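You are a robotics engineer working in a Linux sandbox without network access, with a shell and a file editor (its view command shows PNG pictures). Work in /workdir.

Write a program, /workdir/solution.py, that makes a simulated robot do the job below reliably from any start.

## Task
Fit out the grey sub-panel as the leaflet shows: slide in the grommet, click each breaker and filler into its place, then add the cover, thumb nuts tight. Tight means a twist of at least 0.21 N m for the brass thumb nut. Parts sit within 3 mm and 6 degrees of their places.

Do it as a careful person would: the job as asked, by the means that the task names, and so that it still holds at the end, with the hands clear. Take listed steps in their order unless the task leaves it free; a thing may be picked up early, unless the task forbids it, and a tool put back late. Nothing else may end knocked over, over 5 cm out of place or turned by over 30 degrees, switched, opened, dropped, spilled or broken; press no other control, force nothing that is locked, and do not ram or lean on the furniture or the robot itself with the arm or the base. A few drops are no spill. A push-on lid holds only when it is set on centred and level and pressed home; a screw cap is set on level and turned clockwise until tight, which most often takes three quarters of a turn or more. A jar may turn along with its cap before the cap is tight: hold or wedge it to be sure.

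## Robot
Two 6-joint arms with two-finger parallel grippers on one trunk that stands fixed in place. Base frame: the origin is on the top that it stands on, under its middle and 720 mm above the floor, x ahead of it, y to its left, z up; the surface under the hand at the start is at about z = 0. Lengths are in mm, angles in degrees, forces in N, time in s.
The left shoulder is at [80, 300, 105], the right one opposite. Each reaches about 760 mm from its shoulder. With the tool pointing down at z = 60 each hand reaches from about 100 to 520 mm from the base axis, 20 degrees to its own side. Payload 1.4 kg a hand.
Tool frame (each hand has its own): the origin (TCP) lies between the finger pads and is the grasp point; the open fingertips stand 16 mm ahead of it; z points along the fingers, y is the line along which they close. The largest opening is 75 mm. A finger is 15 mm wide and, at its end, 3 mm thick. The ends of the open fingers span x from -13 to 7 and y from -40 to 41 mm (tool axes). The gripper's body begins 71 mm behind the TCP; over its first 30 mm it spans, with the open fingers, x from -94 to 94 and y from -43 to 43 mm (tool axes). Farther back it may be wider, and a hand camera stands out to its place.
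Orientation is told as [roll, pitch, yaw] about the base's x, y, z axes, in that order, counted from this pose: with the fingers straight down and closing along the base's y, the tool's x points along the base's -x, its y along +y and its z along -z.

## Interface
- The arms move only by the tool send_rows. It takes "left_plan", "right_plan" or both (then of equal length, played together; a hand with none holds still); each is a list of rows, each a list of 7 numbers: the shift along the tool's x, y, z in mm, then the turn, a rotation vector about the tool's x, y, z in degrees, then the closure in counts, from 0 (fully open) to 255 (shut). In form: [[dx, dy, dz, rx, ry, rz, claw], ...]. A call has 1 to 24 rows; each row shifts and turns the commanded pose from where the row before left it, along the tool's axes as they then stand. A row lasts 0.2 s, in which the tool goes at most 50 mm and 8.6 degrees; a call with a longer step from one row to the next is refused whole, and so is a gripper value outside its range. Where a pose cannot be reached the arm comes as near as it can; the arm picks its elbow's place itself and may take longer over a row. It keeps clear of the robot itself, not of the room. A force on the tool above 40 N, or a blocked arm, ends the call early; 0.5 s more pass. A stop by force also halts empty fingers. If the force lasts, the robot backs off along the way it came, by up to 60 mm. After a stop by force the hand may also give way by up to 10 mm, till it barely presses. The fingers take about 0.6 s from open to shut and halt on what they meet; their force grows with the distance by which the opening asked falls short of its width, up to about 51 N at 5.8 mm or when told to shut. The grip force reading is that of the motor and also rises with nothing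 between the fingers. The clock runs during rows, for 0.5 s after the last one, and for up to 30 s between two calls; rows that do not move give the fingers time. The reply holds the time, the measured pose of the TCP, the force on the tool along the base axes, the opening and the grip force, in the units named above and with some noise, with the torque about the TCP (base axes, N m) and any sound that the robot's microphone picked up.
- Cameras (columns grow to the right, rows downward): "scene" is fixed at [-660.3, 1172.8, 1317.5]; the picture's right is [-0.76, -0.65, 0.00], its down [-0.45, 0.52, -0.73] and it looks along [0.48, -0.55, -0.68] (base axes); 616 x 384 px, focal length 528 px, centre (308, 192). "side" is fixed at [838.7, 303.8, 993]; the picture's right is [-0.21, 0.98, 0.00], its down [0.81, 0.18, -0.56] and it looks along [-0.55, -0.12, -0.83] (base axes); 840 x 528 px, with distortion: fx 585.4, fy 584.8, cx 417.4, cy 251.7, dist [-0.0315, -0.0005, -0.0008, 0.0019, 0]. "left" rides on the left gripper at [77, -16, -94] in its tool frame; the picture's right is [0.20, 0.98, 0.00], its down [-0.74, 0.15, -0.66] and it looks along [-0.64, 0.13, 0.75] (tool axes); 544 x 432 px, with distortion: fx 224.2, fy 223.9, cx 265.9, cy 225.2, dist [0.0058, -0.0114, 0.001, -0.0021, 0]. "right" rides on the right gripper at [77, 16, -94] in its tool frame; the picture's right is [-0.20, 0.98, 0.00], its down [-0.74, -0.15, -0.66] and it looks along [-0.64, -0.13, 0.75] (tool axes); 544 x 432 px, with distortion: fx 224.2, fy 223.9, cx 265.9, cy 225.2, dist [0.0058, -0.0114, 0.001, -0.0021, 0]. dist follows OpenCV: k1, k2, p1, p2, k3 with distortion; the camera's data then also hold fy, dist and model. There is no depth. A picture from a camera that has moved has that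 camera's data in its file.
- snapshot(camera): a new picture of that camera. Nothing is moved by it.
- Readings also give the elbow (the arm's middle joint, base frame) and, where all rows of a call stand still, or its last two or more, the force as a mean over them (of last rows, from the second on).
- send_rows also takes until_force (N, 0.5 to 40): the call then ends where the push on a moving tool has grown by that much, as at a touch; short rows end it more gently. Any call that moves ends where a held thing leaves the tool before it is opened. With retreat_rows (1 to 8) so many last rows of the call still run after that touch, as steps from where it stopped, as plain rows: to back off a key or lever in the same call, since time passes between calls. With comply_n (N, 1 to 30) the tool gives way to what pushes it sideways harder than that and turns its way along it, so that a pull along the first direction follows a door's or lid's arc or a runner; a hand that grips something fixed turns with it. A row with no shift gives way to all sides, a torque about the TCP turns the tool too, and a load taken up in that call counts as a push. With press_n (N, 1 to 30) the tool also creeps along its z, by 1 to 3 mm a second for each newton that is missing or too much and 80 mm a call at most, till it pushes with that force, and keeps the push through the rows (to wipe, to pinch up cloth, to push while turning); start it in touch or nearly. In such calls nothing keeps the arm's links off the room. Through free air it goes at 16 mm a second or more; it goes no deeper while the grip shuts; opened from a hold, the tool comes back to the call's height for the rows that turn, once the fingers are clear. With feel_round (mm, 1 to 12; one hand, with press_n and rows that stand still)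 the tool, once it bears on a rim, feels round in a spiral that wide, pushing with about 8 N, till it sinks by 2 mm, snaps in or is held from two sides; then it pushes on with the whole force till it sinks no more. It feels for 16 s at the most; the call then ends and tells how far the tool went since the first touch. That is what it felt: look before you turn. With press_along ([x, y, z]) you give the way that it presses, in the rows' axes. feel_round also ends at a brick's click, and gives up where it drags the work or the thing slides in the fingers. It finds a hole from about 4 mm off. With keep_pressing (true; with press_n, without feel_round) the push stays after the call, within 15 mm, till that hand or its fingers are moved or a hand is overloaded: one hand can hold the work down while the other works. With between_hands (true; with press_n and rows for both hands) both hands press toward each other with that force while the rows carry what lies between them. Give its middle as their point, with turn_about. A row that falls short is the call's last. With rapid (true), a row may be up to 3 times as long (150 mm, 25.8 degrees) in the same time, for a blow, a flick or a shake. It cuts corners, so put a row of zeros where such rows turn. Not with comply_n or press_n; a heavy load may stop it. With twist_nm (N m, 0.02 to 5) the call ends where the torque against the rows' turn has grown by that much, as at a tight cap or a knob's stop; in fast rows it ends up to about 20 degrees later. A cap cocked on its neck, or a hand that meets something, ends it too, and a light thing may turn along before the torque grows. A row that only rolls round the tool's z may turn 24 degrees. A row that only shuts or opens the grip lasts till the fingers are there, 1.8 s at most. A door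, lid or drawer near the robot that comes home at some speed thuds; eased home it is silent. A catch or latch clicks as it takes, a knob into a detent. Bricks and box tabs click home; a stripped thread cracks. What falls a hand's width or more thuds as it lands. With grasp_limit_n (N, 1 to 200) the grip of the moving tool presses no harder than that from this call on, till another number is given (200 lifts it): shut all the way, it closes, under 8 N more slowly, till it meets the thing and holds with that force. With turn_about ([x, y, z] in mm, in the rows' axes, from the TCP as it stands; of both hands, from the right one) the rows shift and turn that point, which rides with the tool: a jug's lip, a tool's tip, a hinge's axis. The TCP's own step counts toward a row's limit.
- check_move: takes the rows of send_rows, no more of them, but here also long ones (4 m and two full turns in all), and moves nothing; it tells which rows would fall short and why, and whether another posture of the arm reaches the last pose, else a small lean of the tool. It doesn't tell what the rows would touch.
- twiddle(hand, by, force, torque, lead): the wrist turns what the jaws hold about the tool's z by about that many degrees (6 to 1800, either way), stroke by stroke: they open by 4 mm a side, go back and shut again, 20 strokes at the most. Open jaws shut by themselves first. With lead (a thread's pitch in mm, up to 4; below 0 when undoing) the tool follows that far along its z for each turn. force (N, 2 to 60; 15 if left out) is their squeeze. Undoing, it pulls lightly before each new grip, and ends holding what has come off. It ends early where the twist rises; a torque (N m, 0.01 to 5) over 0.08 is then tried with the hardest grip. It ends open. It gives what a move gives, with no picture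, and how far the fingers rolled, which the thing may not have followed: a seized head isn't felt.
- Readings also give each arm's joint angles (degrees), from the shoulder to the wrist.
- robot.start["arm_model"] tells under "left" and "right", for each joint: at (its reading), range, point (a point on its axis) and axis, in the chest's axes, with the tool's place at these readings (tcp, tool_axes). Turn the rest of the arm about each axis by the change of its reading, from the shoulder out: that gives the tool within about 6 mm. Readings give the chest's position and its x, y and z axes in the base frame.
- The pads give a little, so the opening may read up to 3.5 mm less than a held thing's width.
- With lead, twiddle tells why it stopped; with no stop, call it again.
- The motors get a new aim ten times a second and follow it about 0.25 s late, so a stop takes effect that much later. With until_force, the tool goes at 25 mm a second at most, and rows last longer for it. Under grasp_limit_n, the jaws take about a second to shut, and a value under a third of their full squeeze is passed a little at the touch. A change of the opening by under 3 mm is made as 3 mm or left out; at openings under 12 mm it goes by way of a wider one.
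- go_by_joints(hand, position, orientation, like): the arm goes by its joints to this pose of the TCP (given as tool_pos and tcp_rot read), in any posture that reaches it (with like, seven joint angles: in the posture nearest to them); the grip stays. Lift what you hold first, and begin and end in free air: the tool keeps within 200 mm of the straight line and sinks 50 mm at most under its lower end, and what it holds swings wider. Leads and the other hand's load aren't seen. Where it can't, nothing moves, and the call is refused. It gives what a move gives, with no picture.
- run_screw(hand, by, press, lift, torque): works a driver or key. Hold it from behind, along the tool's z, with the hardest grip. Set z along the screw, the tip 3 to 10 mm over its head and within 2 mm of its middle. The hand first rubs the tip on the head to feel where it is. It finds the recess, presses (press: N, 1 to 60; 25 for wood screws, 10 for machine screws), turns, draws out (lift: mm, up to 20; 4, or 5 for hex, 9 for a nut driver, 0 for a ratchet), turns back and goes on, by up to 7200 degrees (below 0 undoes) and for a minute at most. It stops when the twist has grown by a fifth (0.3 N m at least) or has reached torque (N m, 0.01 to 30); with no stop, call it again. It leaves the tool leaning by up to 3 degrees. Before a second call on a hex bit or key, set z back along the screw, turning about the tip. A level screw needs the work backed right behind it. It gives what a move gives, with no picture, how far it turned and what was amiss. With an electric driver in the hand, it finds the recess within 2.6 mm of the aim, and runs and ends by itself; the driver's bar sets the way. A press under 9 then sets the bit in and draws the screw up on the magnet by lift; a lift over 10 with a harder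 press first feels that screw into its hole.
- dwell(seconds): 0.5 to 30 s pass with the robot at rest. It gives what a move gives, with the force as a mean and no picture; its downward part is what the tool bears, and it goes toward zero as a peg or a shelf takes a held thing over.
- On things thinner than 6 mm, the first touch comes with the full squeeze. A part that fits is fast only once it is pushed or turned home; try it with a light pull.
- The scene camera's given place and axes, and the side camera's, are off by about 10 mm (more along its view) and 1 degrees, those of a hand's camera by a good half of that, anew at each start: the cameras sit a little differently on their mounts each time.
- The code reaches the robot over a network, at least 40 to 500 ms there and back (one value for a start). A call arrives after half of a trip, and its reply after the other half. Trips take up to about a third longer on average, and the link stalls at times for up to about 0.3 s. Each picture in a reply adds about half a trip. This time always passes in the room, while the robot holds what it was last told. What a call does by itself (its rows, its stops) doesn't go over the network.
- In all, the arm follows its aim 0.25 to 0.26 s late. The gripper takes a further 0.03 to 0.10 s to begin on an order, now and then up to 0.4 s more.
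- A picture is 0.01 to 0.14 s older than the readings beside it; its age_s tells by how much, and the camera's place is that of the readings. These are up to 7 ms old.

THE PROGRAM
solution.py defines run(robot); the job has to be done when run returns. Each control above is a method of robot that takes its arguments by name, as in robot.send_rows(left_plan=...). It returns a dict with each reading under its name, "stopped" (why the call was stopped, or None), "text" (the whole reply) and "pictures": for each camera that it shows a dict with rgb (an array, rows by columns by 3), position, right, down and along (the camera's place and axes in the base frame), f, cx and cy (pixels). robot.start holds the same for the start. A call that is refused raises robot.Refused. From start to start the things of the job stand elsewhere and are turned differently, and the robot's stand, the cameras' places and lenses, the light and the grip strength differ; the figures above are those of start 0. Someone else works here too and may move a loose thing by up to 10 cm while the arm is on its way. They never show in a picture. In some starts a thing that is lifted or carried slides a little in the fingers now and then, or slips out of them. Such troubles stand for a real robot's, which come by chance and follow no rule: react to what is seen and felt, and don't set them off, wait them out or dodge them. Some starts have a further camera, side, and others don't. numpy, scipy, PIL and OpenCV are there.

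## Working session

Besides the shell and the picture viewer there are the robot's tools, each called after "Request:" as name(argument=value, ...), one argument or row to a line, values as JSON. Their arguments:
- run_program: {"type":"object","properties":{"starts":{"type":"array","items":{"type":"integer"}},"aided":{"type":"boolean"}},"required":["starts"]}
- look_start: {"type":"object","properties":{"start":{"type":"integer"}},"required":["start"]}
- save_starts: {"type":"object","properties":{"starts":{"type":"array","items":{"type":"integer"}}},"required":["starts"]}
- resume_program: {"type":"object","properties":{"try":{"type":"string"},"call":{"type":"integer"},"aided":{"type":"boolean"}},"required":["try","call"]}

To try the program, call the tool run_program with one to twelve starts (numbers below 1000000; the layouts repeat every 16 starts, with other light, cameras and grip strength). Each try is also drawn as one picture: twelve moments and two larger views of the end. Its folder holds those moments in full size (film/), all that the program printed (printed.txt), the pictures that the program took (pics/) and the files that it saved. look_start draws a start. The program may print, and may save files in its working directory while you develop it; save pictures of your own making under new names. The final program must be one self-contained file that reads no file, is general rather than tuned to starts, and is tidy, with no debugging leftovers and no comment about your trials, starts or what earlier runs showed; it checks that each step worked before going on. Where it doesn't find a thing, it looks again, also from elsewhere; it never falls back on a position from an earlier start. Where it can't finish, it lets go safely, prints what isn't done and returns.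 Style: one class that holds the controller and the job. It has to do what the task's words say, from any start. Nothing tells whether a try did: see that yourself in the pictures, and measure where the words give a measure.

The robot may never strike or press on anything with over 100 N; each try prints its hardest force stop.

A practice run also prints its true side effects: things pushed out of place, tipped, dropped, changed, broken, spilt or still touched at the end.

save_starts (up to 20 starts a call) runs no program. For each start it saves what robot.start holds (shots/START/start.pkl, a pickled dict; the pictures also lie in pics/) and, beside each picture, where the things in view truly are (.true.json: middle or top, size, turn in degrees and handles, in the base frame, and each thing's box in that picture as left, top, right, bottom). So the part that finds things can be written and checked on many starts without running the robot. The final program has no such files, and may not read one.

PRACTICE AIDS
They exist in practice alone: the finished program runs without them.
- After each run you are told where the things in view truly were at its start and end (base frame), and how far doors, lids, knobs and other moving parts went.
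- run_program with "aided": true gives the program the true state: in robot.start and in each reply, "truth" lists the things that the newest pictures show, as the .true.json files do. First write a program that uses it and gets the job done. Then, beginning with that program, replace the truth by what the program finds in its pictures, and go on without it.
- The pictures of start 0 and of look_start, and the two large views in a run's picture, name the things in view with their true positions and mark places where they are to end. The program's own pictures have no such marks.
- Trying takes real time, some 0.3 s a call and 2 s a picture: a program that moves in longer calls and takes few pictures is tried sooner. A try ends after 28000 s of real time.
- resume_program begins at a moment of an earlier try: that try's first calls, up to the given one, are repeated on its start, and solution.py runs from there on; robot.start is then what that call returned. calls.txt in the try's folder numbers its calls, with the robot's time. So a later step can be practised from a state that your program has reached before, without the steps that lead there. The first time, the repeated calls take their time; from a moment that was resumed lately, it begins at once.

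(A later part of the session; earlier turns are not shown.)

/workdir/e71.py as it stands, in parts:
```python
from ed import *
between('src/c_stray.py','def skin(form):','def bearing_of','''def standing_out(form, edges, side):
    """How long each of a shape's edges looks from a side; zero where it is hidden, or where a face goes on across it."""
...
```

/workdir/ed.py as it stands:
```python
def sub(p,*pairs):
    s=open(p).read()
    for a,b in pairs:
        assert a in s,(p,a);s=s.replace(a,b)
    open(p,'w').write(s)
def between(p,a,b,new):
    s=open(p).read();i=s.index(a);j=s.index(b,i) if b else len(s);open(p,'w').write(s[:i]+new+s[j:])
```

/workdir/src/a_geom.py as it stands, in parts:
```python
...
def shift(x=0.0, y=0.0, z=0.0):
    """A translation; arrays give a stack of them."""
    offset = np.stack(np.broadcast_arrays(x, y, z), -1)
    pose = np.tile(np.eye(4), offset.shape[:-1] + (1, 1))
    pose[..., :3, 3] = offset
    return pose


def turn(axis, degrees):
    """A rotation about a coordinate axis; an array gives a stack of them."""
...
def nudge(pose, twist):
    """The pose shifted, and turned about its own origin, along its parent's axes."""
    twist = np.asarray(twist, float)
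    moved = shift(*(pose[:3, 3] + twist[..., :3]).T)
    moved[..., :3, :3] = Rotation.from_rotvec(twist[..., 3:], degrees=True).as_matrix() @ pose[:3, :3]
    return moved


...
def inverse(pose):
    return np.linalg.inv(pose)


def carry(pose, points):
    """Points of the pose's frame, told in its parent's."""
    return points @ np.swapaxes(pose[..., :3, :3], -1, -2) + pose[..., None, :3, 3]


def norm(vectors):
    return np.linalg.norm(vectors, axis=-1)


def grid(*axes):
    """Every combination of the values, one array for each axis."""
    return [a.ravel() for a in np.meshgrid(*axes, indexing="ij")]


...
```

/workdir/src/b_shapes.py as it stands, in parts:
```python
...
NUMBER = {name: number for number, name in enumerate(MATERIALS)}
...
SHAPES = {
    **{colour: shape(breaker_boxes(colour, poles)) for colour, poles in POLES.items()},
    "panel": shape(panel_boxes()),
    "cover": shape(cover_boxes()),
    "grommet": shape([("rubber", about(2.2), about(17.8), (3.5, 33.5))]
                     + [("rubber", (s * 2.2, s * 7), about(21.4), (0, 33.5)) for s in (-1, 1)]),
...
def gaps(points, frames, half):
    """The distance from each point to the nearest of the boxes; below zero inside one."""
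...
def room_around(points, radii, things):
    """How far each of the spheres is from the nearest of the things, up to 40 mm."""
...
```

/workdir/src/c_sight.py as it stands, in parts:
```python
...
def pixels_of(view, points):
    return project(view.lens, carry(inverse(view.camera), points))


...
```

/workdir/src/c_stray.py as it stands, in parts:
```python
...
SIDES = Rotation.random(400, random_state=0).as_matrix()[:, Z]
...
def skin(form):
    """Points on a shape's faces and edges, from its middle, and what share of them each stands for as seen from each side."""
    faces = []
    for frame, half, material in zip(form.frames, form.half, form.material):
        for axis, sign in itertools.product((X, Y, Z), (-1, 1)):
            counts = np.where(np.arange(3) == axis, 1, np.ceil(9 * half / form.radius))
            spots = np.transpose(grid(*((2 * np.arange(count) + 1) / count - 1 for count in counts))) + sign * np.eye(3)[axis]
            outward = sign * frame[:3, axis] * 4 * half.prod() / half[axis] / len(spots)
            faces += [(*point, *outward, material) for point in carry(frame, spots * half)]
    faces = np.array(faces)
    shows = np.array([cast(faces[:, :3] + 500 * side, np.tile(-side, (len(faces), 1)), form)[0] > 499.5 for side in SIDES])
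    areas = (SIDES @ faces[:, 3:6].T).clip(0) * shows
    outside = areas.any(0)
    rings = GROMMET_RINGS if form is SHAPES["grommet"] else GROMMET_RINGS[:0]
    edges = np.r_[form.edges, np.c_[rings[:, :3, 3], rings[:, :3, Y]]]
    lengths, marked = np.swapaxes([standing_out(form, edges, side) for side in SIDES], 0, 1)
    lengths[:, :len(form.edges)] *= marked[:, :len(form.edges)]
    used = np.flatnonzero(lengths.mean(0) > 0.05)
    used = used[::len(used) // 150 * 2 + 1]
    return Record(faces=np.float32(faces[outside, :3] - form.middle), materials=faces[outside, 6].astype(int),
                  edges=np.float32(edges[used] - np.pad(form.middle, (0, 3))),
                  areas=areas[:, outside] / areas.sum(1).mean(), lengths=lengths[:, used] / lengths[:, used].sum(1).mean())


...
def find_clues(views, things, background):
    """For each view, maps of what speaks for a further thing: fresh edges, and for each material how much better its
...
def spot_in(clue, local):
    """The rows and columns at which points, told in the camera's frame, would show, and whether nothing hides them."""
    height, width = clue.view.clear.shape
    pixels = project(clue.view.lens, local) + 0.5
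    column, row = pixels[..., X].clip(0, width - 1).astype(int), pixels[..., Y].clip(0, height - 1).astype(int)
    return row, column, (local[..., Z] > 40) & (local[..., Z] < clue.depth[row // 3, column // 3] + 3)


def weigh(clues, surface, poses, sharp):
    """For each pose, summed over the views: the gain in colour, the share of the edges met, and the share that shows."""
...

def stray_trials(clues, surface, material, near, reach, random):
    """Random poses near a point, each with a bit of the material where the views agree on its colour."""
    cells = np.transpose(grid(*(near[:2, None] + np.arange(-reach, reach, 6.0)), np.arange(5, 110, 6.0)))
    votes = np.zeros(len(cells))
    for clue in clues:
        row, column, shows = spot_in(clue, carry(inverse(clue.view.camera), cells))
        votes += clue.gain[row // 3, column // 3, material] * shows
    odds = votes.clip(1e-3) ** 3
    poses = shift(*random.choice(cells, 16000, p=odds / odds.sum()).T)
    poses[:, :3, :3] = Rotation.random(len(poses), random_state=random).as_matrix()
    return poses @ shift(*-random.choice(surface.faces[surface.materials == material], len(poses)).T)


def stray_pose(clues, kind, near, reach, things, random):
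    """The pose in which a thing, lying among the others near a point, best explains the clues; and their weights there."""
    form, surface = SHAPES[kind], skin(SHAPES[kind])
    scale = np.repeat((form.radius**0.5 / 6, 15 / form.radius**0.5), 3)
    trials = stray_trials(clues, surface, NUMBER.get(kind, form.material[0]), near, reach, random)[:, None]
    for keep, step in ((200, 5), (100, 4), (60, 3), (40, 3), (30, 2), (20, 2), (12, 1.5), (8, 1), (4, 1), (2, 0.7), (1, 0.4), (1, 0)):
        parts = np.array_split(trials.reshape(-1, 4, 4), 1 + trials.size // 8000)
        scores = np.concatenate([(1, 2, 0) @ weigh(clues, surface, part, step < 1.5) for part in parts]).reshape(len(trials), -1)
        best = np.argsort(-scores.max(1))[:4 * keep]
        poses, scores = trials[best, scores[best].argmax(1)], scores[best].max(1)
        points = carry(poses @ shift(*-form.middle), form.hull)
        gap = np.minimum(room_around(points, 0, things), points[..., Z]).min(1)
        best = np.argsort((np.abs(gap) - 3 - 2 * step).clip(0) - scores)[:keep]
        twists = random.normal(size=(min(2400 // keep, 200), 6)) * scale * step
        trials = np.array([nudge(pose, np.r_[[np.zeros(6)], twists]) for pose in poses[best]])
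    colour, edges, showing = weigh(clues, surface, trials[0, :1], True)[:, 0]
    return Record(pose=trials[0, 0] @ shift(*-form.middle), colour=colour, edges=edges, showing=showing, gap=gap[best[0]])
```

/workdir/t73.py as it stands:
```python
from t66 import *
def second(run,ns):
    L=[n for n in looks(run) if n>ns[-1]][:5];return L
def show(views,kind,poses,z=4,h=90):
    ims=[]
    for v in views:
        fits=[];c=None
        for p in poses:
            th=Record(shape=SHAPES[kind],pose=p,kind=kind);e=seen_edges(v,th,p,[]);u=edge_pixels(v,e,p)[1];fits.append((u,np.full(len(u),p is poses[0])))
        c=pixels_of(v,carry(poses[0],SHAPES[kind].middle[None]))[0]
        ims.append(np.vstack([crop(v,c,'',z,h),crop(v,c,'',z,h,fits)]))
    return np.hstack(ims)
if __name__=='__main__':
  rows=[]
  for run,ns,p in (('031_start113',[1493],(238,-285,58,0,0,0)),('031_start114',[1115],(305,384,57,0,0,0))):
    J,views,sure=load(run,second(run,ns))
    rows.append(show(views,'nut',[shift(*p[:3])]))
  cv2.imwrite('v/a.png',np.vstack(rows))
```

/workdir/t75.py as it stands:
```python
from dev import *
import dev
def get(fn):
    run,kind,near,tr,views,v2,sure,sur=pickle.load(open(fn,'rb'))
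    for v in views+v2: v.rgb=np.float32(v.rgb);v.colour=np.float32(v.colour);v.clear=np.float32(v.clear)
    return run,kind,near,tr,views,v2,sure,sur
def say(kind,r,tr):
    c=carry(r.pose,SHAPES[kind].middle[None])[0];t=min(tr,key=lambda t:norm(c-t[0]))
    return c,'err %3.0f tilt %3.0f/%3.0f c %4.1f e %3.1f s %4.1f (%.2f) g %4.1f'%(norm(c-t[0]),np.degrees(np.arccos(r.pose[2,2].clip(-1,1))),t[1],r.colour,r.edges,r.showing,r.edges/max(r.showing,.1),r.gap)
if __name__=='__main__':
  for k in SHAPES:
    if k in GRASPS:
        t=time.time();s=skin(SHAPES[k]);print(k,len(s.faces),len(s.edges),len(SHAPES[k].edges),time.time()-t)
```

```bash
cd /workdir; export OMP_NUM_THREADS=1 OPENBLAS_NUM_THREADS=1; cat > e72.py <<'E'
from ed import *
between('src/c_stray.py','def stray_trials','    for keep, step in','''def stray_trials(clues, kind, surface, last, reach, random):
    """Random poses of a thing's middle near its last one, turned the less the larger the thing is.

    Most have a bit of its material where the views agree on that colour."""
    form = SHAPES[kind]
    material, last = NUMBER.get(kind, form.material[0]), last @ shift(*form.middle)
    cells = np.transpose(grid(*(last[:2, 3:] + np.arange(-reach, reach, 6.0)), np.arange(5, 110, 6.0)))
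    votes = np.zeros(len(cells))
    for clue in clues:
        row, column, shows = spot_in(clue, carry(inverse(clue.view.camera), cells))
        votes += clue.gain[row // 3, column // 3, material] * shows
    odds = votes.clip(1e-3) ** 3
    poses = shift(*random.choice(cells, 16000, p=odds / odds.sum()).T)
    poses[:, :3, :3] = Rotation.from_rotvec(random.normal(size=(len(poses), 3)) * (75 / form.radius) ** 2).as_matrix() @ last[:3, :3]
    poses = poses @ shift(*-random.choice(surface.faces[surface.materials == material], len(poses)).T)
    nearby = np.exp(-(4 * norm(cells[:, :2] - last[:2, 3]) / reach) ** 2)
    poses[::3, :3, 3] = random.choice(cells, len(poses[::3]), p=nearby / nearby.sum())
    return np.r_[[last], poses]


def stray_pose(clues, kind, last, reach, things, random):
    """The pose in which a thing, lying among the others near its last pose, best explains the clues; and their weights there."""
    form, surface = SHAPES[kind], skin(SHAPES[kind])
    scale = np.repeat((form.radius**0.5 / 6, 15 / form.radius**0.5), 3)
    trials = stray_trials(clues, kind, surface, last, reach, random)[:, None]
''')
E
python3 e72.py; cat > t76.py <<'E'
from t75 import *
fs=sorted(f for k in sys.argv[2:] for f in glob.glob('/tmp/sc/%s*'%k))[int(sys.argv[1])::2]
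rng=np.random.default_rng(1)
for fn in fs:
    run,kind,near,tr,views,v2,sure,sur=get(fn);t=time.time()
    c1=list(find_clues(views,sure,sur));r=stray_pose(c1,kind,shift(*near),300,sure,rng);c,s=say(kind,r,tr);out=[fn[8:-4].replace('_start','-').ljust(22),s]
    if v2:
        c2=list(find_clues(v2,sure,sur))
        out+=['|',say(kind,stray_pose(c2,kind,r.pose,SHAPES[kind].radius+30,sure,rng),tr)[1]]
        out+=['|',say(kind,stray_pose(c1+c2,kind,r.pose,SHAPES[kind].radius+30,sure,rng),tr)[1]]
    print(*out,'%.0fs'%(time.time()-t),flush=True);c1=c2=None
E
cat > par.sh <<'E'
export OMP_NUM_THREADS=1 OPENBLAS_NUM_THREADS=1
s=$1;shift
python3 $s 0 "$@" > o0.txt 2>&1 & python3 $s 1 "$@" > o1.txt 2>&1; wait; cat o0.txt o1.txt | sort
E
bash par.sh t76.py nut cover
```

```text
cover_031-113_1264     err   5 tilt   8/  8 c  1.5 e 4.9 s 10.4 (0.47) g  2.4 7s
cover_031-113_1335     err   4 tilt   9/  8 c  1.6 e 4.4 s 10.6 (0.42) g  3.2 7s
cover_031-113_1407     err   3 tilt   8/  8 c  2.2 e 5.0 s 10.5 (0.48) g  3.9 | err   2 tilt   8/  8 c  0.8 e 2.7 s  5.3 (0.52) g  3.2 | err   3 tilt   8/  8 c  3.1 e 7.8 s 15.8 (0.49) g  3.4 17s
cover_031-114_809      err   2 tilt  18/ 19 c  3.7 e 4.6 s  8.0 (0.57) g  0.6 | err   2 tilt  18/ 19 c  1.5 e 3.6 s  5.7 (0.62) g  0.6 | err   3 tilt  18/ 19 c  5.3 e 8.1 s 13.7 (0.59) g -0.4 16s
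cover_031-114_888      err   2 tilt  19/ 19 c  3.9 e 4.9 s  8.0 (0.61) g -0.7 | err   2 tilt  19/ 19 c  1.5 e 3.4 s  5.6 (0.61) g  0.1 | err   2 tilt  18/ 19 c  5.5 e 8.2 s 13.6 (0.60) g -0.3 16s
cover_031-116_1002     err  11 tilt  21/ 21 c  2.7 e 4.0 s  5.8 (0.68) g -1.2 | err  11 tilt  21/ 21 c  0.6 e 3.2 s  6.1 (0.52) g -0.5 | err  11 tilt  21/ 21 c  3.2 e 7.1 s 11.7 (0.61) g -1.2 16s
cover_031-116_1084     err  10 tilt  21/ 21 c  2.0 e 4.1 s  6.2 (0.66) g -0.0 | err  11 tilt  20/ 21 c  0.8 e 3.1 s  6.0 (0.52) g  0.2 | err  11 tilt  21/ 21 c  2.7 e 7.2 s 12.1 (0.59) g  0.0 17s
cover_031-116_1165     err  11 tilt  21/ 21 c  2.9 e 3.9 s  5.5 (0.71) g -1.2 | err  11 tilt  21/ 21 c  0.3 e 3.1 s  5.6 (0.56) g -0.4 | err  11 tilt  21/ 21 c  3.2 e 7.2 s 11.0 (0.65) g -1.0 17s
cover_031-118_2005     err   7 tilt  24/ 24 c  2.3 e 4.2 s  6.5 (0.65) g -2.1 | err   8 tilt  24/ 24 c  0.2 e 2.3 s  4.6 (0.49) g -1.1 | err   8 tilt  24/ 24 c  2.4 e 6.3 s 11.1 (0.57) g -0.8 16s
cover_031-118_2084     err   8 tilt  23/ 24 c  2.9 e 4.6 s  8.4 (0.56) g -0.7 | err   7 tilt  24/ 24 c -0.1 e 1.9 s  4.2 (0.45) g -0.9 | err   8 tilt  24/ 24 c  2.9 e 6.4 s 12.5 (0.51) g -0.5 17s
cover_031-118_2169     err   8 tilt  23/ 24 c  3.5 e 4.5 s  7.0 (0.64) g -0.7 | err   7 tilt  24/ 24 c  0.2 e 2.4 s  4.4 (0.54) g -2.6 | err   8 tilt  24/ 24 c  3.8 e 6.5 s 11.3 (0.57) g -0.7 17s
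cover_031-122_1036     err 349 tilt  32/  1 c  0.5 e 0.8 s  7.1 (0.11) g  0.6 | err 372 tilt  10/  1 c  0.8 e 0.7 s  5.2 (0.13) g -3.0 | err 347 tilt  30/  1 c  1.7 e 1.0 s 12.4 (0.08) g  2.4 15s
cover_031-122_880      err   5 tilt   2/  1 c -0.0 e 4.5 s  8.8 (0.51) g  1.4 | err   6 tilt   2/  1 c  0.1 e 3.0 s  5.1 (0.58) g  1.6 | err   5 tilt   1/  1 c  0.2 e 7.5 s 14.0 (0.53) g  2.0 16s
cover_031-122_959      err   5 tilt   2/  1 c -0.1 e 5.1 s  9.4 (0.54) g  1.4 | err  23 tilt   6/  1 c  0.1 e 0.2 s  0.3 (0.80) g -1.9 | err   5 tilt   1/  1 c -0.1 e 5.4 s  9.7 (0.56) g  1.8 15s
cover_031-124_1009     err   8 tilt  12/ 11 c  0.2 e 4.6 s  9.2 (0.50) g  1.8 6s
cover_031-124_1078     err   8 tilt  11/ 11 c  1.1 e 4.6 s  8.6 (0.54) g  2.4 | err 347 tilt  22/ 11 c -0.0 e 0.0 s  0.0 (0.46) g  3.2 | err   8 tilt  11/ 11 c  1.1 e 4.7 s  8.6 (0.55) g  2.7 16s
cover_031-124_1158     err   8 tilt  11/ 11 c  1.7 e 4.4 s  8.5 (0.52) g  2.7 | err   8 tilt  11/ 11 c  0.6 e 1.1 s  1.9 (0.56) g  2.6 | err   8 tilt  11/ 11 c  2.3 e 5.5 s 10.5 (0.52) g  2.7 16s
nut_031-113_1479       err   4 tilt   1/  0 c 21.4 e 3.7 s 11.3 (0.33) g -0.1 | err   4 tilt   6/  0 c 12.9 e 2.4 s  7.4 (0.33) g -1.2 | err   4 tilt   2/  0 c 34.3 e 6.0 s 18.8 (0.32) g  0.1 23s
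nut_031-113_1935       err   4 tilt   3/  0 c 18.9 e 3.8 s 10.9 (0.35) g  0.2 | err   4 tilt  12/  0 c 14.1 e 2.3 s  7.6 (0.30) g  0.2 | err   4 tilt   5/  0 c 32.7 e 6.0 s 18.6 (0.32) g -0.2 23s
nut_031-113_2018       err   4 tilt   3/  0 c 21.2 e 3.8 s 11.2 (0.34) g -0.7 | err   4 tilt   3/  0 c 13.4 e 2.5 s  7.6 (0.33) g -0.5 | err   4 tilt   3/  0 c 34.3 e 6.2 s 18.7 (0.33) g -0.6 22s
nut_031-114_1101       err  10 tilt  43/ 90 c 18.2 e 1.9 s 11.3 (0.17) g -1.1 | err  10 tilt   5/ 90 c 12.3 e 0.9 s  7.5 (0.12) g -1.2 | err  10 tilt  37/ 90 c 29.2 e 2.8 s 18.3 (0.15) g -1.2 23s
nut_031-114_1178       err   9 tilt  17/ 90 c 18.9 e 1.9 s 11.2 (0.17) g -0.3 | err   9 tilt  26/ 90 c 11.1 e 1.2 s  7.3 (0.17) g -1.1 | err   8 tilt   7/ 90 c 30.4 e 2.5 s 18.6 (0.14) g -0.1 23s
nut_031-114_1255       err  10 tilt  27/ 90 c 17.1 e 1.8 s  9.9 (0.18) g -1.2 | err   9 tilt  11/ 90 c 10.5 e 1.0 s  7.4 (0.14) g -1.1 | err  10 tilt  22/ 90 c 27.3 e 2.5 s 17.2 (0.15) g -1.1 22s
nut_031-116_1770       err  12 tilt  12/  0 c 16.2 e 3.6 s 11.5 (0.32) g -1.0 | err  10 tilt   3/  0 c 12.4 e 2.5 s  7.4 (0.34) g -0.8 | err  11 tilt   8/  0 c 28.4 e 5.6 s 18.9 (0.30) g -1.1 23s
nut_031-116_1853       err  11 tilt  13/  0 c 19.7 e 3.8 s 11.1 (0.35) g -1.1 | err  10 tilt   5/  0 c 12.7 e 2.6 s  7.5 (0.34) g -1.2 | err  10 tilt   3/  0 c 31.4 e 6.3 s 18.3 (0.34) g -0.7 23s
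nut_031-116_1936       err  12 tilt  11/  0 c 20.9 e 4.1 s 12.2 (0.34) g -0.7 | err  10 tilt   5/  0 c 11.8 e 2.5 s  7.6 (0.32) g -1.0 | err  11 tilt   5/  0 c 32.1 e 6.6 s 19.6 (0.33) g -1.2 23s
nut_031-122_1396       err  11 tilt  36/ 90 c 20.3 e 2.4 s 12.1 (0.20) g -1.0 | err  11 tilt  33/ 90 c  9.9 e 1.3 s  5.9 (0.21) g -1.0 | err  10 tilt  33/ 90 c 30.2 e 3.5 s 18.0 (0.19) g -1.2 21s
nut_031-122_1497       err   9 tilt  14/ 90 c 18.8 e 2.4 s 11.5 (0.21) g -0.2 | err  11 tilt  13/ 90 c 12.2 e 1.3 s  7.5 (0.17) g -0.9 | err  10 tilt  15/ 90 c 31.1 e 3.3 s 19.2 (0.17) g -1.2 23s
nut_031-122_1676       err  11 tilt  27/ 90 c 20.2 e 2.0 s 11.7 (0.17) g -0.8 | err  10 tilt  17/ 90 c 11.3 e 1.4 s  7.5 (0.19) g -1.2 | err  10 tilt  20/ 90 c 31.6 e 2.8 s 19.2 (0.15) g -0.8 23s
```

```bash
cd /workdir; export OMP_NUM_THREADS=1 OPENBLAS_NUM_THREADS=1; cat > t77.py <<'E'
from t75 import *
from t73 import show
rng=np.random.default_rng(1)
run,kind,near,tr,views,v2,sure,sur=get('/tmp/sc/nut_031_start114_1101.pkl')
c2=list(find_clues(v2,sure,sur));form=SHAPES[kind];S=skin(form)
P=shift(*(np.array([306,384,71])+rng.normal(size=(20000,3))*3).T)@turn(Z,rng.uniform(0,360,20000))@turn(X,90)
for it in range(4):
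    w=np.concatenate([weigh(c2,S,p,it>1) for p in np.array_split(P,40)],1);sc=w[0]+2*w[1];b=np.argsort(-sc)[:20];print(P[b[0],:3,3],w[:,b[0]])
    best=P[b[0]];P=np.concatenate([nudge(p,np.r_[[np.zeros(6)],rng.normal(size=(200,6))*(1,1,1,3,3,3)/(1+it)]) for p in P[b]])
pose=best@shift(*-form.middle);pts=carry(pose,form.hull);print(room_around(pts,0,sure).min(),pose)
r=stray_pose(c2,kind,pose,50,sure,rng);print(say(kind,r,tr))
top=show(v2,'nut',[pose],3,90)
g=[]
for c in c2:
    u=pixels_of(c.view,best[None,:3,3])[0];m=cv2.resize(c.gain[...,NUMBER['brass']],None,fx=9,fy=9,interpolation=0);m=cv2.copyMakeBorder(m,90,90,90,90,0);x,y=(u*3).astype(int)+90
    g.append(np.uint8(np.clip(128+m[y-90:y+90,x-90:x+90]*50,0,255))[...,None].repeat(3,2))
cv2.imwrite('v/a.png',np.vstack([top,np.hstack(g)]))
E
python3 t77.py
```

```text
[306.68 381.73  72.92] [6.49 2.13 3.74]
[306.93 382.55  73.51] [6.51 2.66 3.64]
[307.36 382.21  72.54] [6.67 2.58 3.78]
[307.23 382.04  72.83] [6.63 2.67 3.78]
1.077489404460728 [[ -0.88  -0.11   0.47 303.02]
 [  0.47   0.04   0.88 374.09]
 [ -0.11   0.99   0.02  72.68]
 [  0.     0.     0.     1.  ]]
(array([308.81, 385.42,  67.93]), 'err   9 tilt   5/ 90 c 11.8 e 1.2 s  7.5 (0.16) g  0.2')
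```

View /workdir/v/a.png

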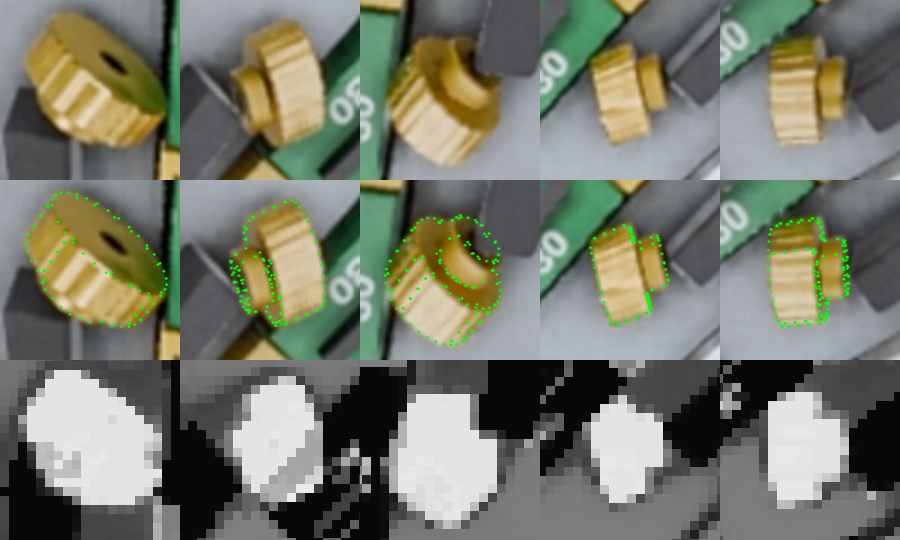

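```bash
cd /workdir; export OMP_NUM_THREADS=1 OPENBLAS_NUM_THREADS=1; cat > e73.py <<'E'
from ed import *
sub('src/c_stray.py',('''    areas = (SIDES @ faces[:, 3:6].T).clip(0) * shows
''','''    layers = sum(gaps(faces[:, :3], frame[None], half[None]) < 0.01 for frame, half in zip(form.frames, form.half))
    areas = (SIDES @ faces[:, 3:6].T).clip(0) * shows / layers
'''))
E
python3 e73.py; bash par.sh t76.py nut grommet
```

```text
grommet_026-0_125      err 199 tilt 101/ 61 c  1.4 e 1.8 s  7.5 (0.24) g -1.1 6s
grommet_026-0_196      err 175 tilt 102/ 61 c  0.2 e 2.5 s  9.5 (0.26) g -5.3 6s
grommet_026-0_80       err   8 tilt 101/ 61 c  0.9 e 3.8 s  9.6 (0.39) g -4.1 6s
grommet_029-0_158      err   5 tilt  85/ 84 c  0.8 e 4.0 s  9.2 (0.44) g  0.5 | err  55 tilt 119/ 84 c  0.0 e 0.1 s  0.1 (0.98) g  0.4 | err   5 tilt  84/ 84 c  0.7 e 4.1 s  9.2 (0.45) g  0.5 15s
grommet_029-0_72       err   4 tilt  85/ 84 c  0.9 e 3.6 s  8.8 (0.42) g  0.6 | err  95 tilt  96/ 84 c -0.1 e 0.2 s  0.2 (0.89) g  3.8 | err   4 tilt  85/ 84 c  0.9 e 3.6 s  8.8 (0.42) g  0.6 15s
grommet_029-1_123      err   4 tilt  94/ 87 c  0.4 e 3.9 s  9.5 (0.41) g -0.0 | err   2 tilt 105/ 87 c  0.2 e 0.7 s  1.7 (0.38) g  0.4 | err   4 tilt 108/ 87 c  0.9 e 4.3 s 11.5 (0.38) g -0.0 15s
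grommet_029-1_204      err   4 tilt  81/ 87 c  0.3 e 3.2 s  8.5 (0.38) g -0.8 | err   8 tilt  67/ 87 c  0.0 e 1.2 s  3.3 (0.37) g -0.7 | err   5 tilt 105/ 87 c  0.4 e 4.0 s 11.9 (0.34) g  4.2 15s
grommet_029-1_264      err   5 tilt 113/ 87 c  0.2 e 1.4 s  3.6 (0.38) g -0.5 | err  10 tilt  95/ 87 c  0.2 e 1.5 s  6.0 (0.25) g -1.1 | err  10 tilt  93/ 87 c  0.6 e 2.4 s  9.8 (0.24) g  1.7 15s
grommet_029-3_159      err 258 tilt 127/ 67 c  0.3 e 2.8 s  7.1 (0.40) g -1.4 | err 238 tilt  99/ 67 c -0.1 e 1.0 s  5.6 (0.18) g -0.8 | err 246 tilt 147/ 67 c  0.2 e 2.8 s 11.8 (0.24) g -5.6 15s
grommet_029-3_245      err   5 tilt 106/ 67 c  0.9 e 2.0 s  6.1 (0.33) g -1.1 | err  10 tilt 115/ 67 c  0.5 e 0.4 s  1.0 (0.39) g -3.7 | err   5 tilt 106/ 67 c  1.0 e 2.3 s  6.9 (0.34) g -1.6 15s
grommet_029-3_77       err   4 tilt 114/ 67 c  0.9 e 2.6 s  8.1 (0.32) g -0.9 | err  15 tilt 104/ 67 c  0.7 e 0.9 s  2.7 (0.32) g  0.8 | err   4 tilt 113/ 67 c  1.3 e 2.9 s  9.3 (0.31) g -1.2 16s
grommet_029-5_125      err   3 tilt 104/110 c  1.4 e 5.1 s  9.2 (0.56) g -1.7 | err   3 tilt 106/110 c  0.8 e 2.8 s  6.2 (0.46) g -3.1 | err   3 tilt 106/110 c  2.0 e 7.9 s 15.3 (0.52) g  0.6 16s
grommet_031-112_234    err   8 tilt  91/ 90 c 15.0 e 3.5 s  8.6 (0.41) g -0.9 | err   8 tilt  92/ 90 c  9.4 e 2.8 s  6.1 (0.46) g -0.7 | err   8 tilt  91/ 90 c 24.3 e 6.2 s 14.5 (0.43) g -0.8 16s
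grommet_031-112_358    err   8 tilt  96/ 90 c 10.9 e 2.6 s  6.1 (0.43) g -2.7 | err   8 tilt  90/ 90 c  8.2 e 2.1 s  5.3 (0.41) g -0.6 | err   7 tilt  94/ 90 c 19.2 e 4.5 s 11.4 (0.40) g -2.7 15s
grommet_031-112_78     err   7 tilt  89/ 90 c 13.1 e 3.8 s  8.3 (0.46) g -0.6 | err   7 tilt  92/ 90 c  9.6 e 2.6 s  6.2 (0.42) g -3.3 | err   7 tilt  88/ 90 c 22.4 e 6.4 s 14.4 (0.45) g -2.1 16s
grommet_031-113_124    err   7 tilt 103/ 90 c  0.1 e 2.3 s  6.8 (0.33) g -1.4 | err   7 tilt 142/ 90 c  0.1 e 0.6 s  1.5 (0.38) g -1.8 | err   5 tilt 101/ 90 c  0.1 e 2.9 s  8.2 (0.36) g -0.3 16s
grommet_031-113_206    err   9 tilt  84/ 90 c  0.1 e 3.3 s  9.4 (0.35) g  1.4 | err   3 tilt 111/ 90 c  0.1 e 1.6 s  5.3 (0.31) g -2.4 | err   5 tilt 103/ 90 c  0.1 e 4.6 s 14.7 (0.31) g -0.8 15s
grommet_031-113_326    err   7 tilt  95/ 90 c 15.9 e 5.0 s  8.4 (0.59) g -1.6 | err   8 tilt  90/ 90 c 10.3 e 3.4 s  6.1 (0.56) g -0.8 | err   7 tilt  95/ 90 c 26.6 e 7.7 s 14.6 (0.52) g -1.6 15s
grommet_031-114_90     err   4 tilt  89/ 89 c  1.5 e 4.1 s  9.7 (0.42) g -0.7 | err   5 tilt  85/ 89 c  0.5 e 2.7 s  6.1 (0.44) g -1.4 | err   5 tilt  89/ 89 c  2.0 e 6.7 s 15.8 (0.43) g -1.7 16s
grommet_031-115_81     err   7 tilt  98/ 90 c  1.2 e 4.2 s  9.0 (0.47) g  2.3 | err   7 tilt 101/ 90 c  0.7 e 2.5 s  6.1 (0.42) g  1.6 | err   7 tilt 100/ 90 c  1.8 e 6.6 s 15.2 (0.43) g  2.8 16s
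grommet_031-117_124    err 269 tilt 118/ 26 c  0.6 e 2.6 s  6.1 (0.43) g -1.4 | err 261 tilt  87/ 26 c  0.4 e 0.9 s  3.9 (0.23) g -1.4 | err 269 tilt 119/ 26 c -0.5 e 2.6 s 10.2 (0.26) g -1.2 16s
grommet_031-117_203    err  19 tilt 100/ 26 c  0.4 e 2.5 s  8.6 (0.29) g -3.4 | err  20 tilt 104/ 26 c  0.2 e 1.2 s  4.4 (0.27) g -3.9 | err  20 tilt 108/ 26 c  0.7 e 3.4 s 13.0 (0.26) g -4.5 16s
grommet_031-117_286    err 163 tilt  85/ 26 c  2.8 e 1.4 s  5.8 (0.23) g -4.3 | err 159 tilt  97/ 26 c -0.7 e 1.1 s  4.9 (0.23) g -1.5 | err 163 tilt  86/ 26 c -0.3 e 1.8 s 10.7 (0.17) g -4.2 16s
grommet_031-118_86     err   8 tilt  96/ 90 c 12.9 e 2.9 s  7.0 (0.41) g -2.3 | err   9 tilt 102/ 90 c  9.6 e 2.5 s  6.0 (0.42) g -4.0 | err   8 tilt  96/ 90 c 22.2 e 5.0 s 12.9 (0.39) g -2.4 15s
nut_031-113_1479       err   4 tilt   4/  0 c 15.3 e 3.7 s  8.3 (0.45) g  0.3 | err   4 tilt   4/  0 c  9.4 e 2.4 s  5.6 (0.43) g -0.7 | err   4 tilt   5/  0 c 24.5 e 6.1 s 13.9 (0.44) g -0.4 23s
nut_031-113_1935       err   4 tilt   3/  0 c 14.2 e 3.8 s  8.3 (0.45) g  0.2 | err   4 tilt   8/  0 c 10.0 e 2.4 s  5.6 (0.43) g -0.2 | err   3 tilt   2/  0 c 24.2 e 6.0 s 13.9 (0.43) g  0.5 23s
nut_031-113_2018       err   4 tilt   5/  0 c 15.1 e 4.0 s  8.3 (0.48) g -0.2 | err   4 tilt   3/  0 c  9.7 e 2.4 s  5.6 (0.43) g -0.2 | err   4 tilt   4/  0 c 24.7 e 6.3 s 13.9 (0.45) g -0.7 23s
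nut_031-114_1101       err   5 tilt  86/ 90 c 12.0 e 5.1 s  6.9 (0.74) g  0.6 | err   4 tilt  90/ 90 c  7.8 e 3.2 s  4.3 (0.73) g  0.4 | err   5 tilt  91/ 90 c 20.3 e 7.6 s 11.5 (0.66) g  0.1 24s
nut_031-114_1178       err   4 tilt  88/ 90 c 12.3 e 4.4 s  7.1 (0.62) g  1.2 | err   4 tilt  89/ 90 c  7.3 e 2.9 s  4.5 (0.65) g  1.1 | err   4 tilt  90/ 90 c 19.2 e 7.1 s 11.3 (0.63) g  1.1 25s
nut_031-114_1255       err   3 tilt  95/ 90 c 11.4 e 4.1 s  6.5 (0.63) g  0.7 | err   4 tilt  89/ 90 c  7.2 e 3.0 s  4.4 (0.68) g  1.1 | err   4 tilt  90/ 90 c 18.4 e 6.7 s 10.9 (0.62) g  1.0 23s
nut_031-116_1770       err  11 tilt   4/  0 c 12.1 e 3.6 s  8.4 (0.43) g -1.1 | err  10 tilt   4/  0 c  9.1 e 2.6 s  5.6 (0.46) g -0.3 | err  10 tilt   4/  0 c 20.7 e 6.0 s 13.9 (0.43) g -1.0 23s
nut_031-116_1853       err  10 tilt   3/  0 c 15.2 e 4.3 s  8.3 (0.51) g -0.7 | err  10 tilt   9/  0 c  9.3 e 2.6 s  5.6 (0.47) g -1.1 | err  10 tilt   3/  0 c 24.2 e 6.8 s 13.9 (0.49) g -0.6 23s
nut_031-116_1936       err  10 tilt   3/  0 c 15.5 e 4.4 s  8.9 (0.49) g -0.5 | err  10 tilt   4/  0 c  8.4 e 2.5 s  5.6 (0.45) g -0.5 | err  10 tilt   8/  0 c 23.7 e 6.8 s 14.6 (0.47) g -0.8 23s
nut_031-122_1396       err   7 tilt  91/ 90 c 13.4 e 5.0 s  7.7 (0.66) g -1.0 | err   6 tilt  94/ 90 c  6.6 e 2.7 s  3.7 (0.73) g -1.1 | err   6 tilt  94/ 90 c 20.4 e 7.3 s 11.6 (0.63) g -1.2 21s
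nut_031-122_1497       err   7 tilt  90/ 90 c 11.8 e 4.6 s  6.7 (0.68) g  0.6 | err   6 tilt  91/ 90 c  8.2 e 3.1 s  4.8 (0.65) g  0.2 | err   7 tilt  90/ 90 c 20.0 e 7.4 s 11.3 (0.65) g -0.0 24s
nut_031-122_1676       err   7 tilt  90/ 90 c 13.3 e 4.9 s  7.2 (0.68) g -1.2 | err   7 tilt  88/ 90 c  7.7 e 2.6 s  4.5 (0.58) g  0.6 | err   7 tilt  88/ 90 c 20.8 e 6.9 s 11.6 (0.59) g -0.7 23s
```

```bash
cd /workdir; bash par.sh t76.py blue green white yellow
```

```text
blue_026-2_262         err   6 tilt  51/ 51 c  5.6 e 2.6 s  5.0 (0.52) g  1.0 6s
blue_026-7_460         err   6 tilt  57/ 56 c  4.4 e 4.4 s  9.0 (0.49) g -1.6 6s
blue_029-3_1290        err   7 tilt  86/ 90 c  4.4 e 3.5 s  8.7 (0.40) g -0.1 | err   8 tilt  91/ 90 c  2.9 e 3.2 s  5.7 (0.55) g  0.8 | err   8 tilt  90/ 90 c  6.9 e 6.6 s 14.2 (0.46) g  1.4 14s
blue_029-3_1330        err   8 tilt  89/ 90 c  4.8 e 4.4 s  7.9 (0.56) g  0.4 | err   8 tilt  91/ 90 c  3.2 e 3.0 s  5.7 (0.53) g  0.5 | err   8 tilt  90/ 90 c  8.1 e 7.4 s 13.5 (0.55) g  0.0 14s
blue_029-4_256         err  11 tilt  90/ 90 c  3.1 e 3.7 s  7.2 (0.52) g -0.7 | err  11 tilt  90/ 90 c  2.6 e 3.2 s  6.0 (0.52) g -0.2 | err  11 tilt  89/ 90 c  5.7 e 6.7 s 13.2 (0.51) g -0.4 14s
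blue_030-103_436       err   5 tilt  68/ 68 c  5.3 e 3.5 s  6.6 (0.52) g  0.2 | err   5 tilt  67/ 68 c  2.8 e 2.6 s  4.7 (0.56) g -0.4 | err   5 tilt  68/ 68 c  8.1 e 6.0 s 11.3 (0.53) g  0.0 15s
blue_031-116_819       err  14 tilt  88/ 89 c  5.3 e 3.2 s  7.3 (0.44) g -0.7 | err  14 tilt  88/ 89 c  3.0 e 2.0 s  5.3 (0.38) g -1.2 | err  14 tilt  88/ 89 c  8.4 e 5.0 s 12.6 (0.40) g -1.4 14s
green_027-6_180        err   5 tilt   6/  6 c  6.1 e 4.3 s  7.3 (0.59) g -0.7 | err   5 tilt   6/  6 c  3.9 e 3.1 s  5.0 (0.62) g -1.0 | err   5 tilt   7/  6 c 10.0 e 7.4 s 12.3 (0.60) g  0.1 16s
green_029-15_207       err  35 tilt  97/ 99 c  3.2 e 2.2 s  5.5 (0.40) g -0.3 | err  36 tilt  99/ 99 c  2.7 e 2.1 s  5.1 (0.41) g -0.2 | err  35 tilt  97/ 99 c  5.8 e 4.2 s 10.7 (0.40) g -0.2 15s
green_031-113_476      err   3 tilt 126/127 c  2.2 e 2.7 s  7.5 (0.36) g -2.2 | err   3 tilt 125/127 c  1.4 e 1.5 s  4.9 (0.31) g -0.6 | err   3 tilt 126/127 c  3.2 e 4.4 s 12.4 (0.35) g -0.7 16s
green_031-122_106      err   6 tilt  92/ 93 c  4.1 e 1.7 s  6.5 (0.26) g  0.6 | err   6 tilt  93/ 93 c  2.3 e 2.2 s  5.2 (0.42) g  1.3 | err   5 tilt  92/ 93 c  6.3 e 3.7 s 11.7 (0.32) g  1.9 16s
white_031-118_805      err   5 tilt  40/ 41 c  2.2 e 4.0 s  7.3 (0.55) g  1.5 | err   6 tilt  40/ 41 c  1.8 e 2.3 s  4.5 (0.52) g  1.8 | err   5 tilt  40/ 41 c  4.1 e 6.2 s 11.6 (0.53) g  1.7 15s
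white_031-122_548      err   4 tilt  66/ 66 c  3.0 e 3.3 s  6.1 (0.54) g -0.6 | err   4 tilt  66/ 66 c  2.0 e 3.0 s  5.6 (0.54) g -0.6 | err   4 tilt  66/ 66 c  4.9 e 6.3 s 11.7 (0.54) g -0.6 14s
yellow_026-2_385       err   5 tilt 103/105 c  2.5 e 1.4 s  6.4 (0.22) g  0.5 5s
yellow_026-2_472       err   5 tilt 104/105 c  3.1 e 1.8 s  5.8 (0.31) g -0.2 6s
yellow_026-7_264       err   5 tilt 142/141 c  1.7 e 2.6 s  6.6 (0.40) g -2.2 6s
yellow_026-7_584       err  12 tilt 100/101 c 10.7 e 2.9 s  7.7 (0.38) g -1.4 5s
yellow_029-15_361      err  38 tilt  89/ 89 c  3.3 e 3.5 s  8.0 (0.43) g -0.5 | err  37 tilt  90/ 89 c  2.1 e 3.0 s  6.0 (0.50) g -0.9 | err  38 tilt  89/ 89 c  5.5 e 6.4 s 14.0 (0.45) g -0.5 15s
yellow_029-15_587      err  22 tilt 131/  2 c  2.4 e 3.3 s  7.6 (0.43) g  0.2 | err  22 tilt 129/  2 c  1.6 e 2.6 s  5.9 (0.45) g -0.7 | err  22 tilt 131/  2 c  3.9 e 5.9 s 13.5 (0.44) g  0.2 14s
yellow_029-3_1478      err   7 tilt   2/  0 c  4.7 e 3.6 s  7.0 (0.51) g -1.0 | err   7 tilt   1/  0 c  2.9 e 2.8 s  4.4 (0.65) g  0.4 | err   7 tilt   2/  0 c  7.5 e 6.2 s 11.3 (0.55) g -1.0 15s
yellow_031-116_311     err   9 tilt  78/ 81 c  3.6 e 4.6 s  8.8 (0.52) g -0.0 | err  10 tilt  80/ 81 c  2.9 e 2.8 s  5.9 (0.47) g  0.3 | err   9 tilt  78/ 81 c  6.7 e 7.2 s 14.7 (0.49) g  0.3 14s
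yellow_031-124_336     err   9 tilt  50/ 51 c  5.1 e 3.8 s  8.2 (0.47) g -1.3 | err   9 tilt  51/ 51 c  3.3 e 3.0 s  5.8 (0.52) g -1.1 | err   9 tilt  51/ 51 c  8.2 e 6.8 s 14.1 (0.49) g -1.6 14s
yellow_031-124_714     err   6 tilt  90/ 90 c  2.7 e 2.6 s  5.5 (0.48) g -0.1 | err   7 tilt  89/ 90 c  1.4 e 1.6 s  3.6 (0.46) g -0.0 | err   6 tilt  90/ 90 c  4.0 e 4.3 s  9.1 (0.47) g -0.2 14s
```

```bash
cd /workdir; cat > e74.py <<'E'
from ed import *
sub('src/c_stray.py',('''        best = np.argsort(-scores.max(1))[:4 * keep]
''','''        scores -= (norm(trials[..., :2, 3] - last[:2, 3]) / 120) ** 2
        best = np.argsort(-scores.max(1))[:4 * keep]
'''))
E
python3 e74.py; grep "ERR\|TAKE\|SHOVE\|STRAY\|DROP\|leant on\|entered" runs/031_start112/log.txt | cut -c1-190 | sed 's/\[[0-9, ]*\] truth/ truth/' | head -40; echo; grep "ERR\|TAKE\|SHOVE\|STRAY\|DROP\|leant on\|entered" runs/031_start115/log.txt | cut -c1-190 | sed 's/\[[0-9, ]*\] truth/ truth/' | head -16
```

```text
TAKE grommet50 left tilt 0 w 14 at [176. 608.   0.   0.   0.  -0.] -> [192. 138.  22.   0.   0. 179.] last True cost 9
DROP grommet [-113.  101.   99.]
ERR the grommet has slipped out of the fingers 
STRAY? grommet [193. 236. 140.]  truth [((127.0, 273.0, 7.0), 90)]
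  STRAY= [133. 272.   7.] tilt 90 colour 13.2 edges 3.7 showing 8.3 gap -2.5 [124. 258.   7. -93. -84. -30.]
  STRAY= [133. 272.   6.] tilt 86 colour 9.6 edges 2.7 showing 6.2 gap -2.5 [125. 258.   5.  26.  85.  86.]
  entered True
SHOVE grommet70 right at [125. 258.   5.  26.  85.  86.] -> [137. 301.   5.  26.  85.  86.] room 6.1
TAKE grommet70 left tilt 0 w 42 at [135. 304.   5.  26.  85.  88.] -> [141. 576.   8.  26.  85. -27.] last False cost 70
ERR the grommet is not where it was 
TAKE grommet70 left tilt 0 w 42 at [134. 301.   5.  26.  85.  88.] -> [139. 575.   8.  26.  85. -19.] last False cost 79
ERR the grommet is not where it was 
TAKE grommet70 left tilt 0 w 42 at [134. 301.   5.  26.  85.  88.] -> [101. 504.   8.  26.  85. -19.] last False cost 71
ERR the grommet is not where it was 
TAKE grommet70 left tilt 0 w 42 at [135. 301.   5.  26.  85.  90.] -> [100. 527.   8.  26.  85. -12.] last False cost 76
ERR the grommet is not where it was 
SHOVE grommet70 left at [134. 301.   5.  26.  85.  89.] -> [132. 191.   5.  26.  85.  89.] room 5.6
SHOVE grommet70 left at [133. 291.   5.  26.  85.  92.] -> [130. 181.   5.  26.  85.  92.] room 6.1
STRAY? grommet [134. 296.   5.]  truth [((132.0, 306.0, 7.0), 90)]
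  STRAY= [140. 306.   6.] tilt 88 colour 15.2 edges 3.2 showing 8.7 gap -2.0 [133. 290.   5.  22.  88.  89.]
  STRAY= [141. 306.   8.] tilt 89 colour 9.4 edges 2.8 showing 6.1 gap -1.0 [134. 290.   7. -74.  87.  -7.]
  entered True
SHOVE grommet93 left at [134. 290.   7. -74.  87.  -7.] -> [132. 180.   7. -74.  87.  -7.] room 4.5
SHOVE grommet93 left at [134. 293.   7. -74.  87.  -7.] -> [132. 183.   7. -74.  87.  -7.] room 5.5
ERR the grommet is not where it was 
SHOVE grommet93 left at [133. 290.   7. -74.  87.  -6.] -> [131. 180.   7. -74.  87.  -6.] room 3.6
ERR the grommet is not where it was 
SHOVE grommet93 left at [134. 291.   7. -74.  87.  -7.] -> [132. 181.   7. -74.  87.  -7.] room 7.4
ERR the grommet is not where it was 
SHOVE grommet93 left at [133. 290.   7. -74.  87.  -6.] -> [131. 180.   7. -74.  87.  -6.] room 6.9
ERR the grommet is not where it was 
SHOVE grommet93 left at [134. 290.   7. -74.  87.  -7.] -> [131. 180.   7. -74.  87.  -7.] room 5.6
SHOVE grommet103 left at [ 135.  297.    0.    0.    0. -112.] -> [ 133.  187.    0.    0.    0. -112.] room 5.4
ERR the grommet is not where it was 
STRAY? grommet [135. 297.   0.]  truth [((132.0, 306.0, 7.0), 90)]
  STRAY= [139. 306.   7.] tilt 87 colour 10.9 edges 2.8 showing 6.1 gap -2.7 [132. 290.   6.  53.  85. 119.]
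  STRAY= [140. 306.   7.] tilt 92 colour 8.4 edges 2.0 showing 5.3 gap -1.1 [ 133.  291.    8. -143.  -88.   28.]
  entered True
SHOVE grommet116 left at [ 133.  291.    8. -143.  -88.   28.] -> [ 130.  181.    8. -143.  -88.   28.] room 5.5

TAKE grommet76 left tilt 0 w 14 at [ 59. 501.   0.   0.   0.  15.] -> [ 185.  143.   22.    0.    0. -179.] last True cost 9
DROP grommet [ -7. -55. 107.]
ERR the grommet has slipped out of the fingers 
STRAY? grommet [288.  90. 148.]  truth [((338.0, 93.0, 29.0), 90)]
  STRAY= [338. 101.  30.] tilt 93 colour 1.1 edges 4.0 showing 9.0 gap 3.5 [ 354.  103.   31. -109.   81.   80.]
  STRAY= [337. 100.  31.] tilt 81 colour 0.5 edges 2.9 showing 6.0 gap 2.4 [ 320.   97.   29.    2.  -81. -173.]
  entered True
TAKE grommet77 left tilt 90 w 43 at [ 320.   97.   29.    2.  -81. -173.] -> [141. 440.   7.   2. -81. 143.] last False cost 62
TAKE grommet78 left tilt 45 w 43 at [139. 439.   7.   2. -81. 148.] -> [ 126.  441.    0.    0.    0. -168.] last False cost 18
ERR the grommet is not where it was 
TAKE grommet78 left tilt 43 w 43 at [138. 437.   7.   2. -81. 150.] -> [ 152.  449.    0.    0.    0. -170.] last False cost 20
ERR the grommet is not where it was 
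TAKE grommet78 left tilt 45 w 43 at [137. 438.   7.   2. -81. 150.] -> [ 165.  466.    0.    0.    0. -167.] last False cost 22
ERR the grommet is not where it was 
TAKE grommet78 left tilt 43 w 43 at [137. 436.   7.   2. -81. 149.] -> [ 148.  428.    0.    0.    0. -179.] last False cost 24
ERR the left arm cannot reach 
```

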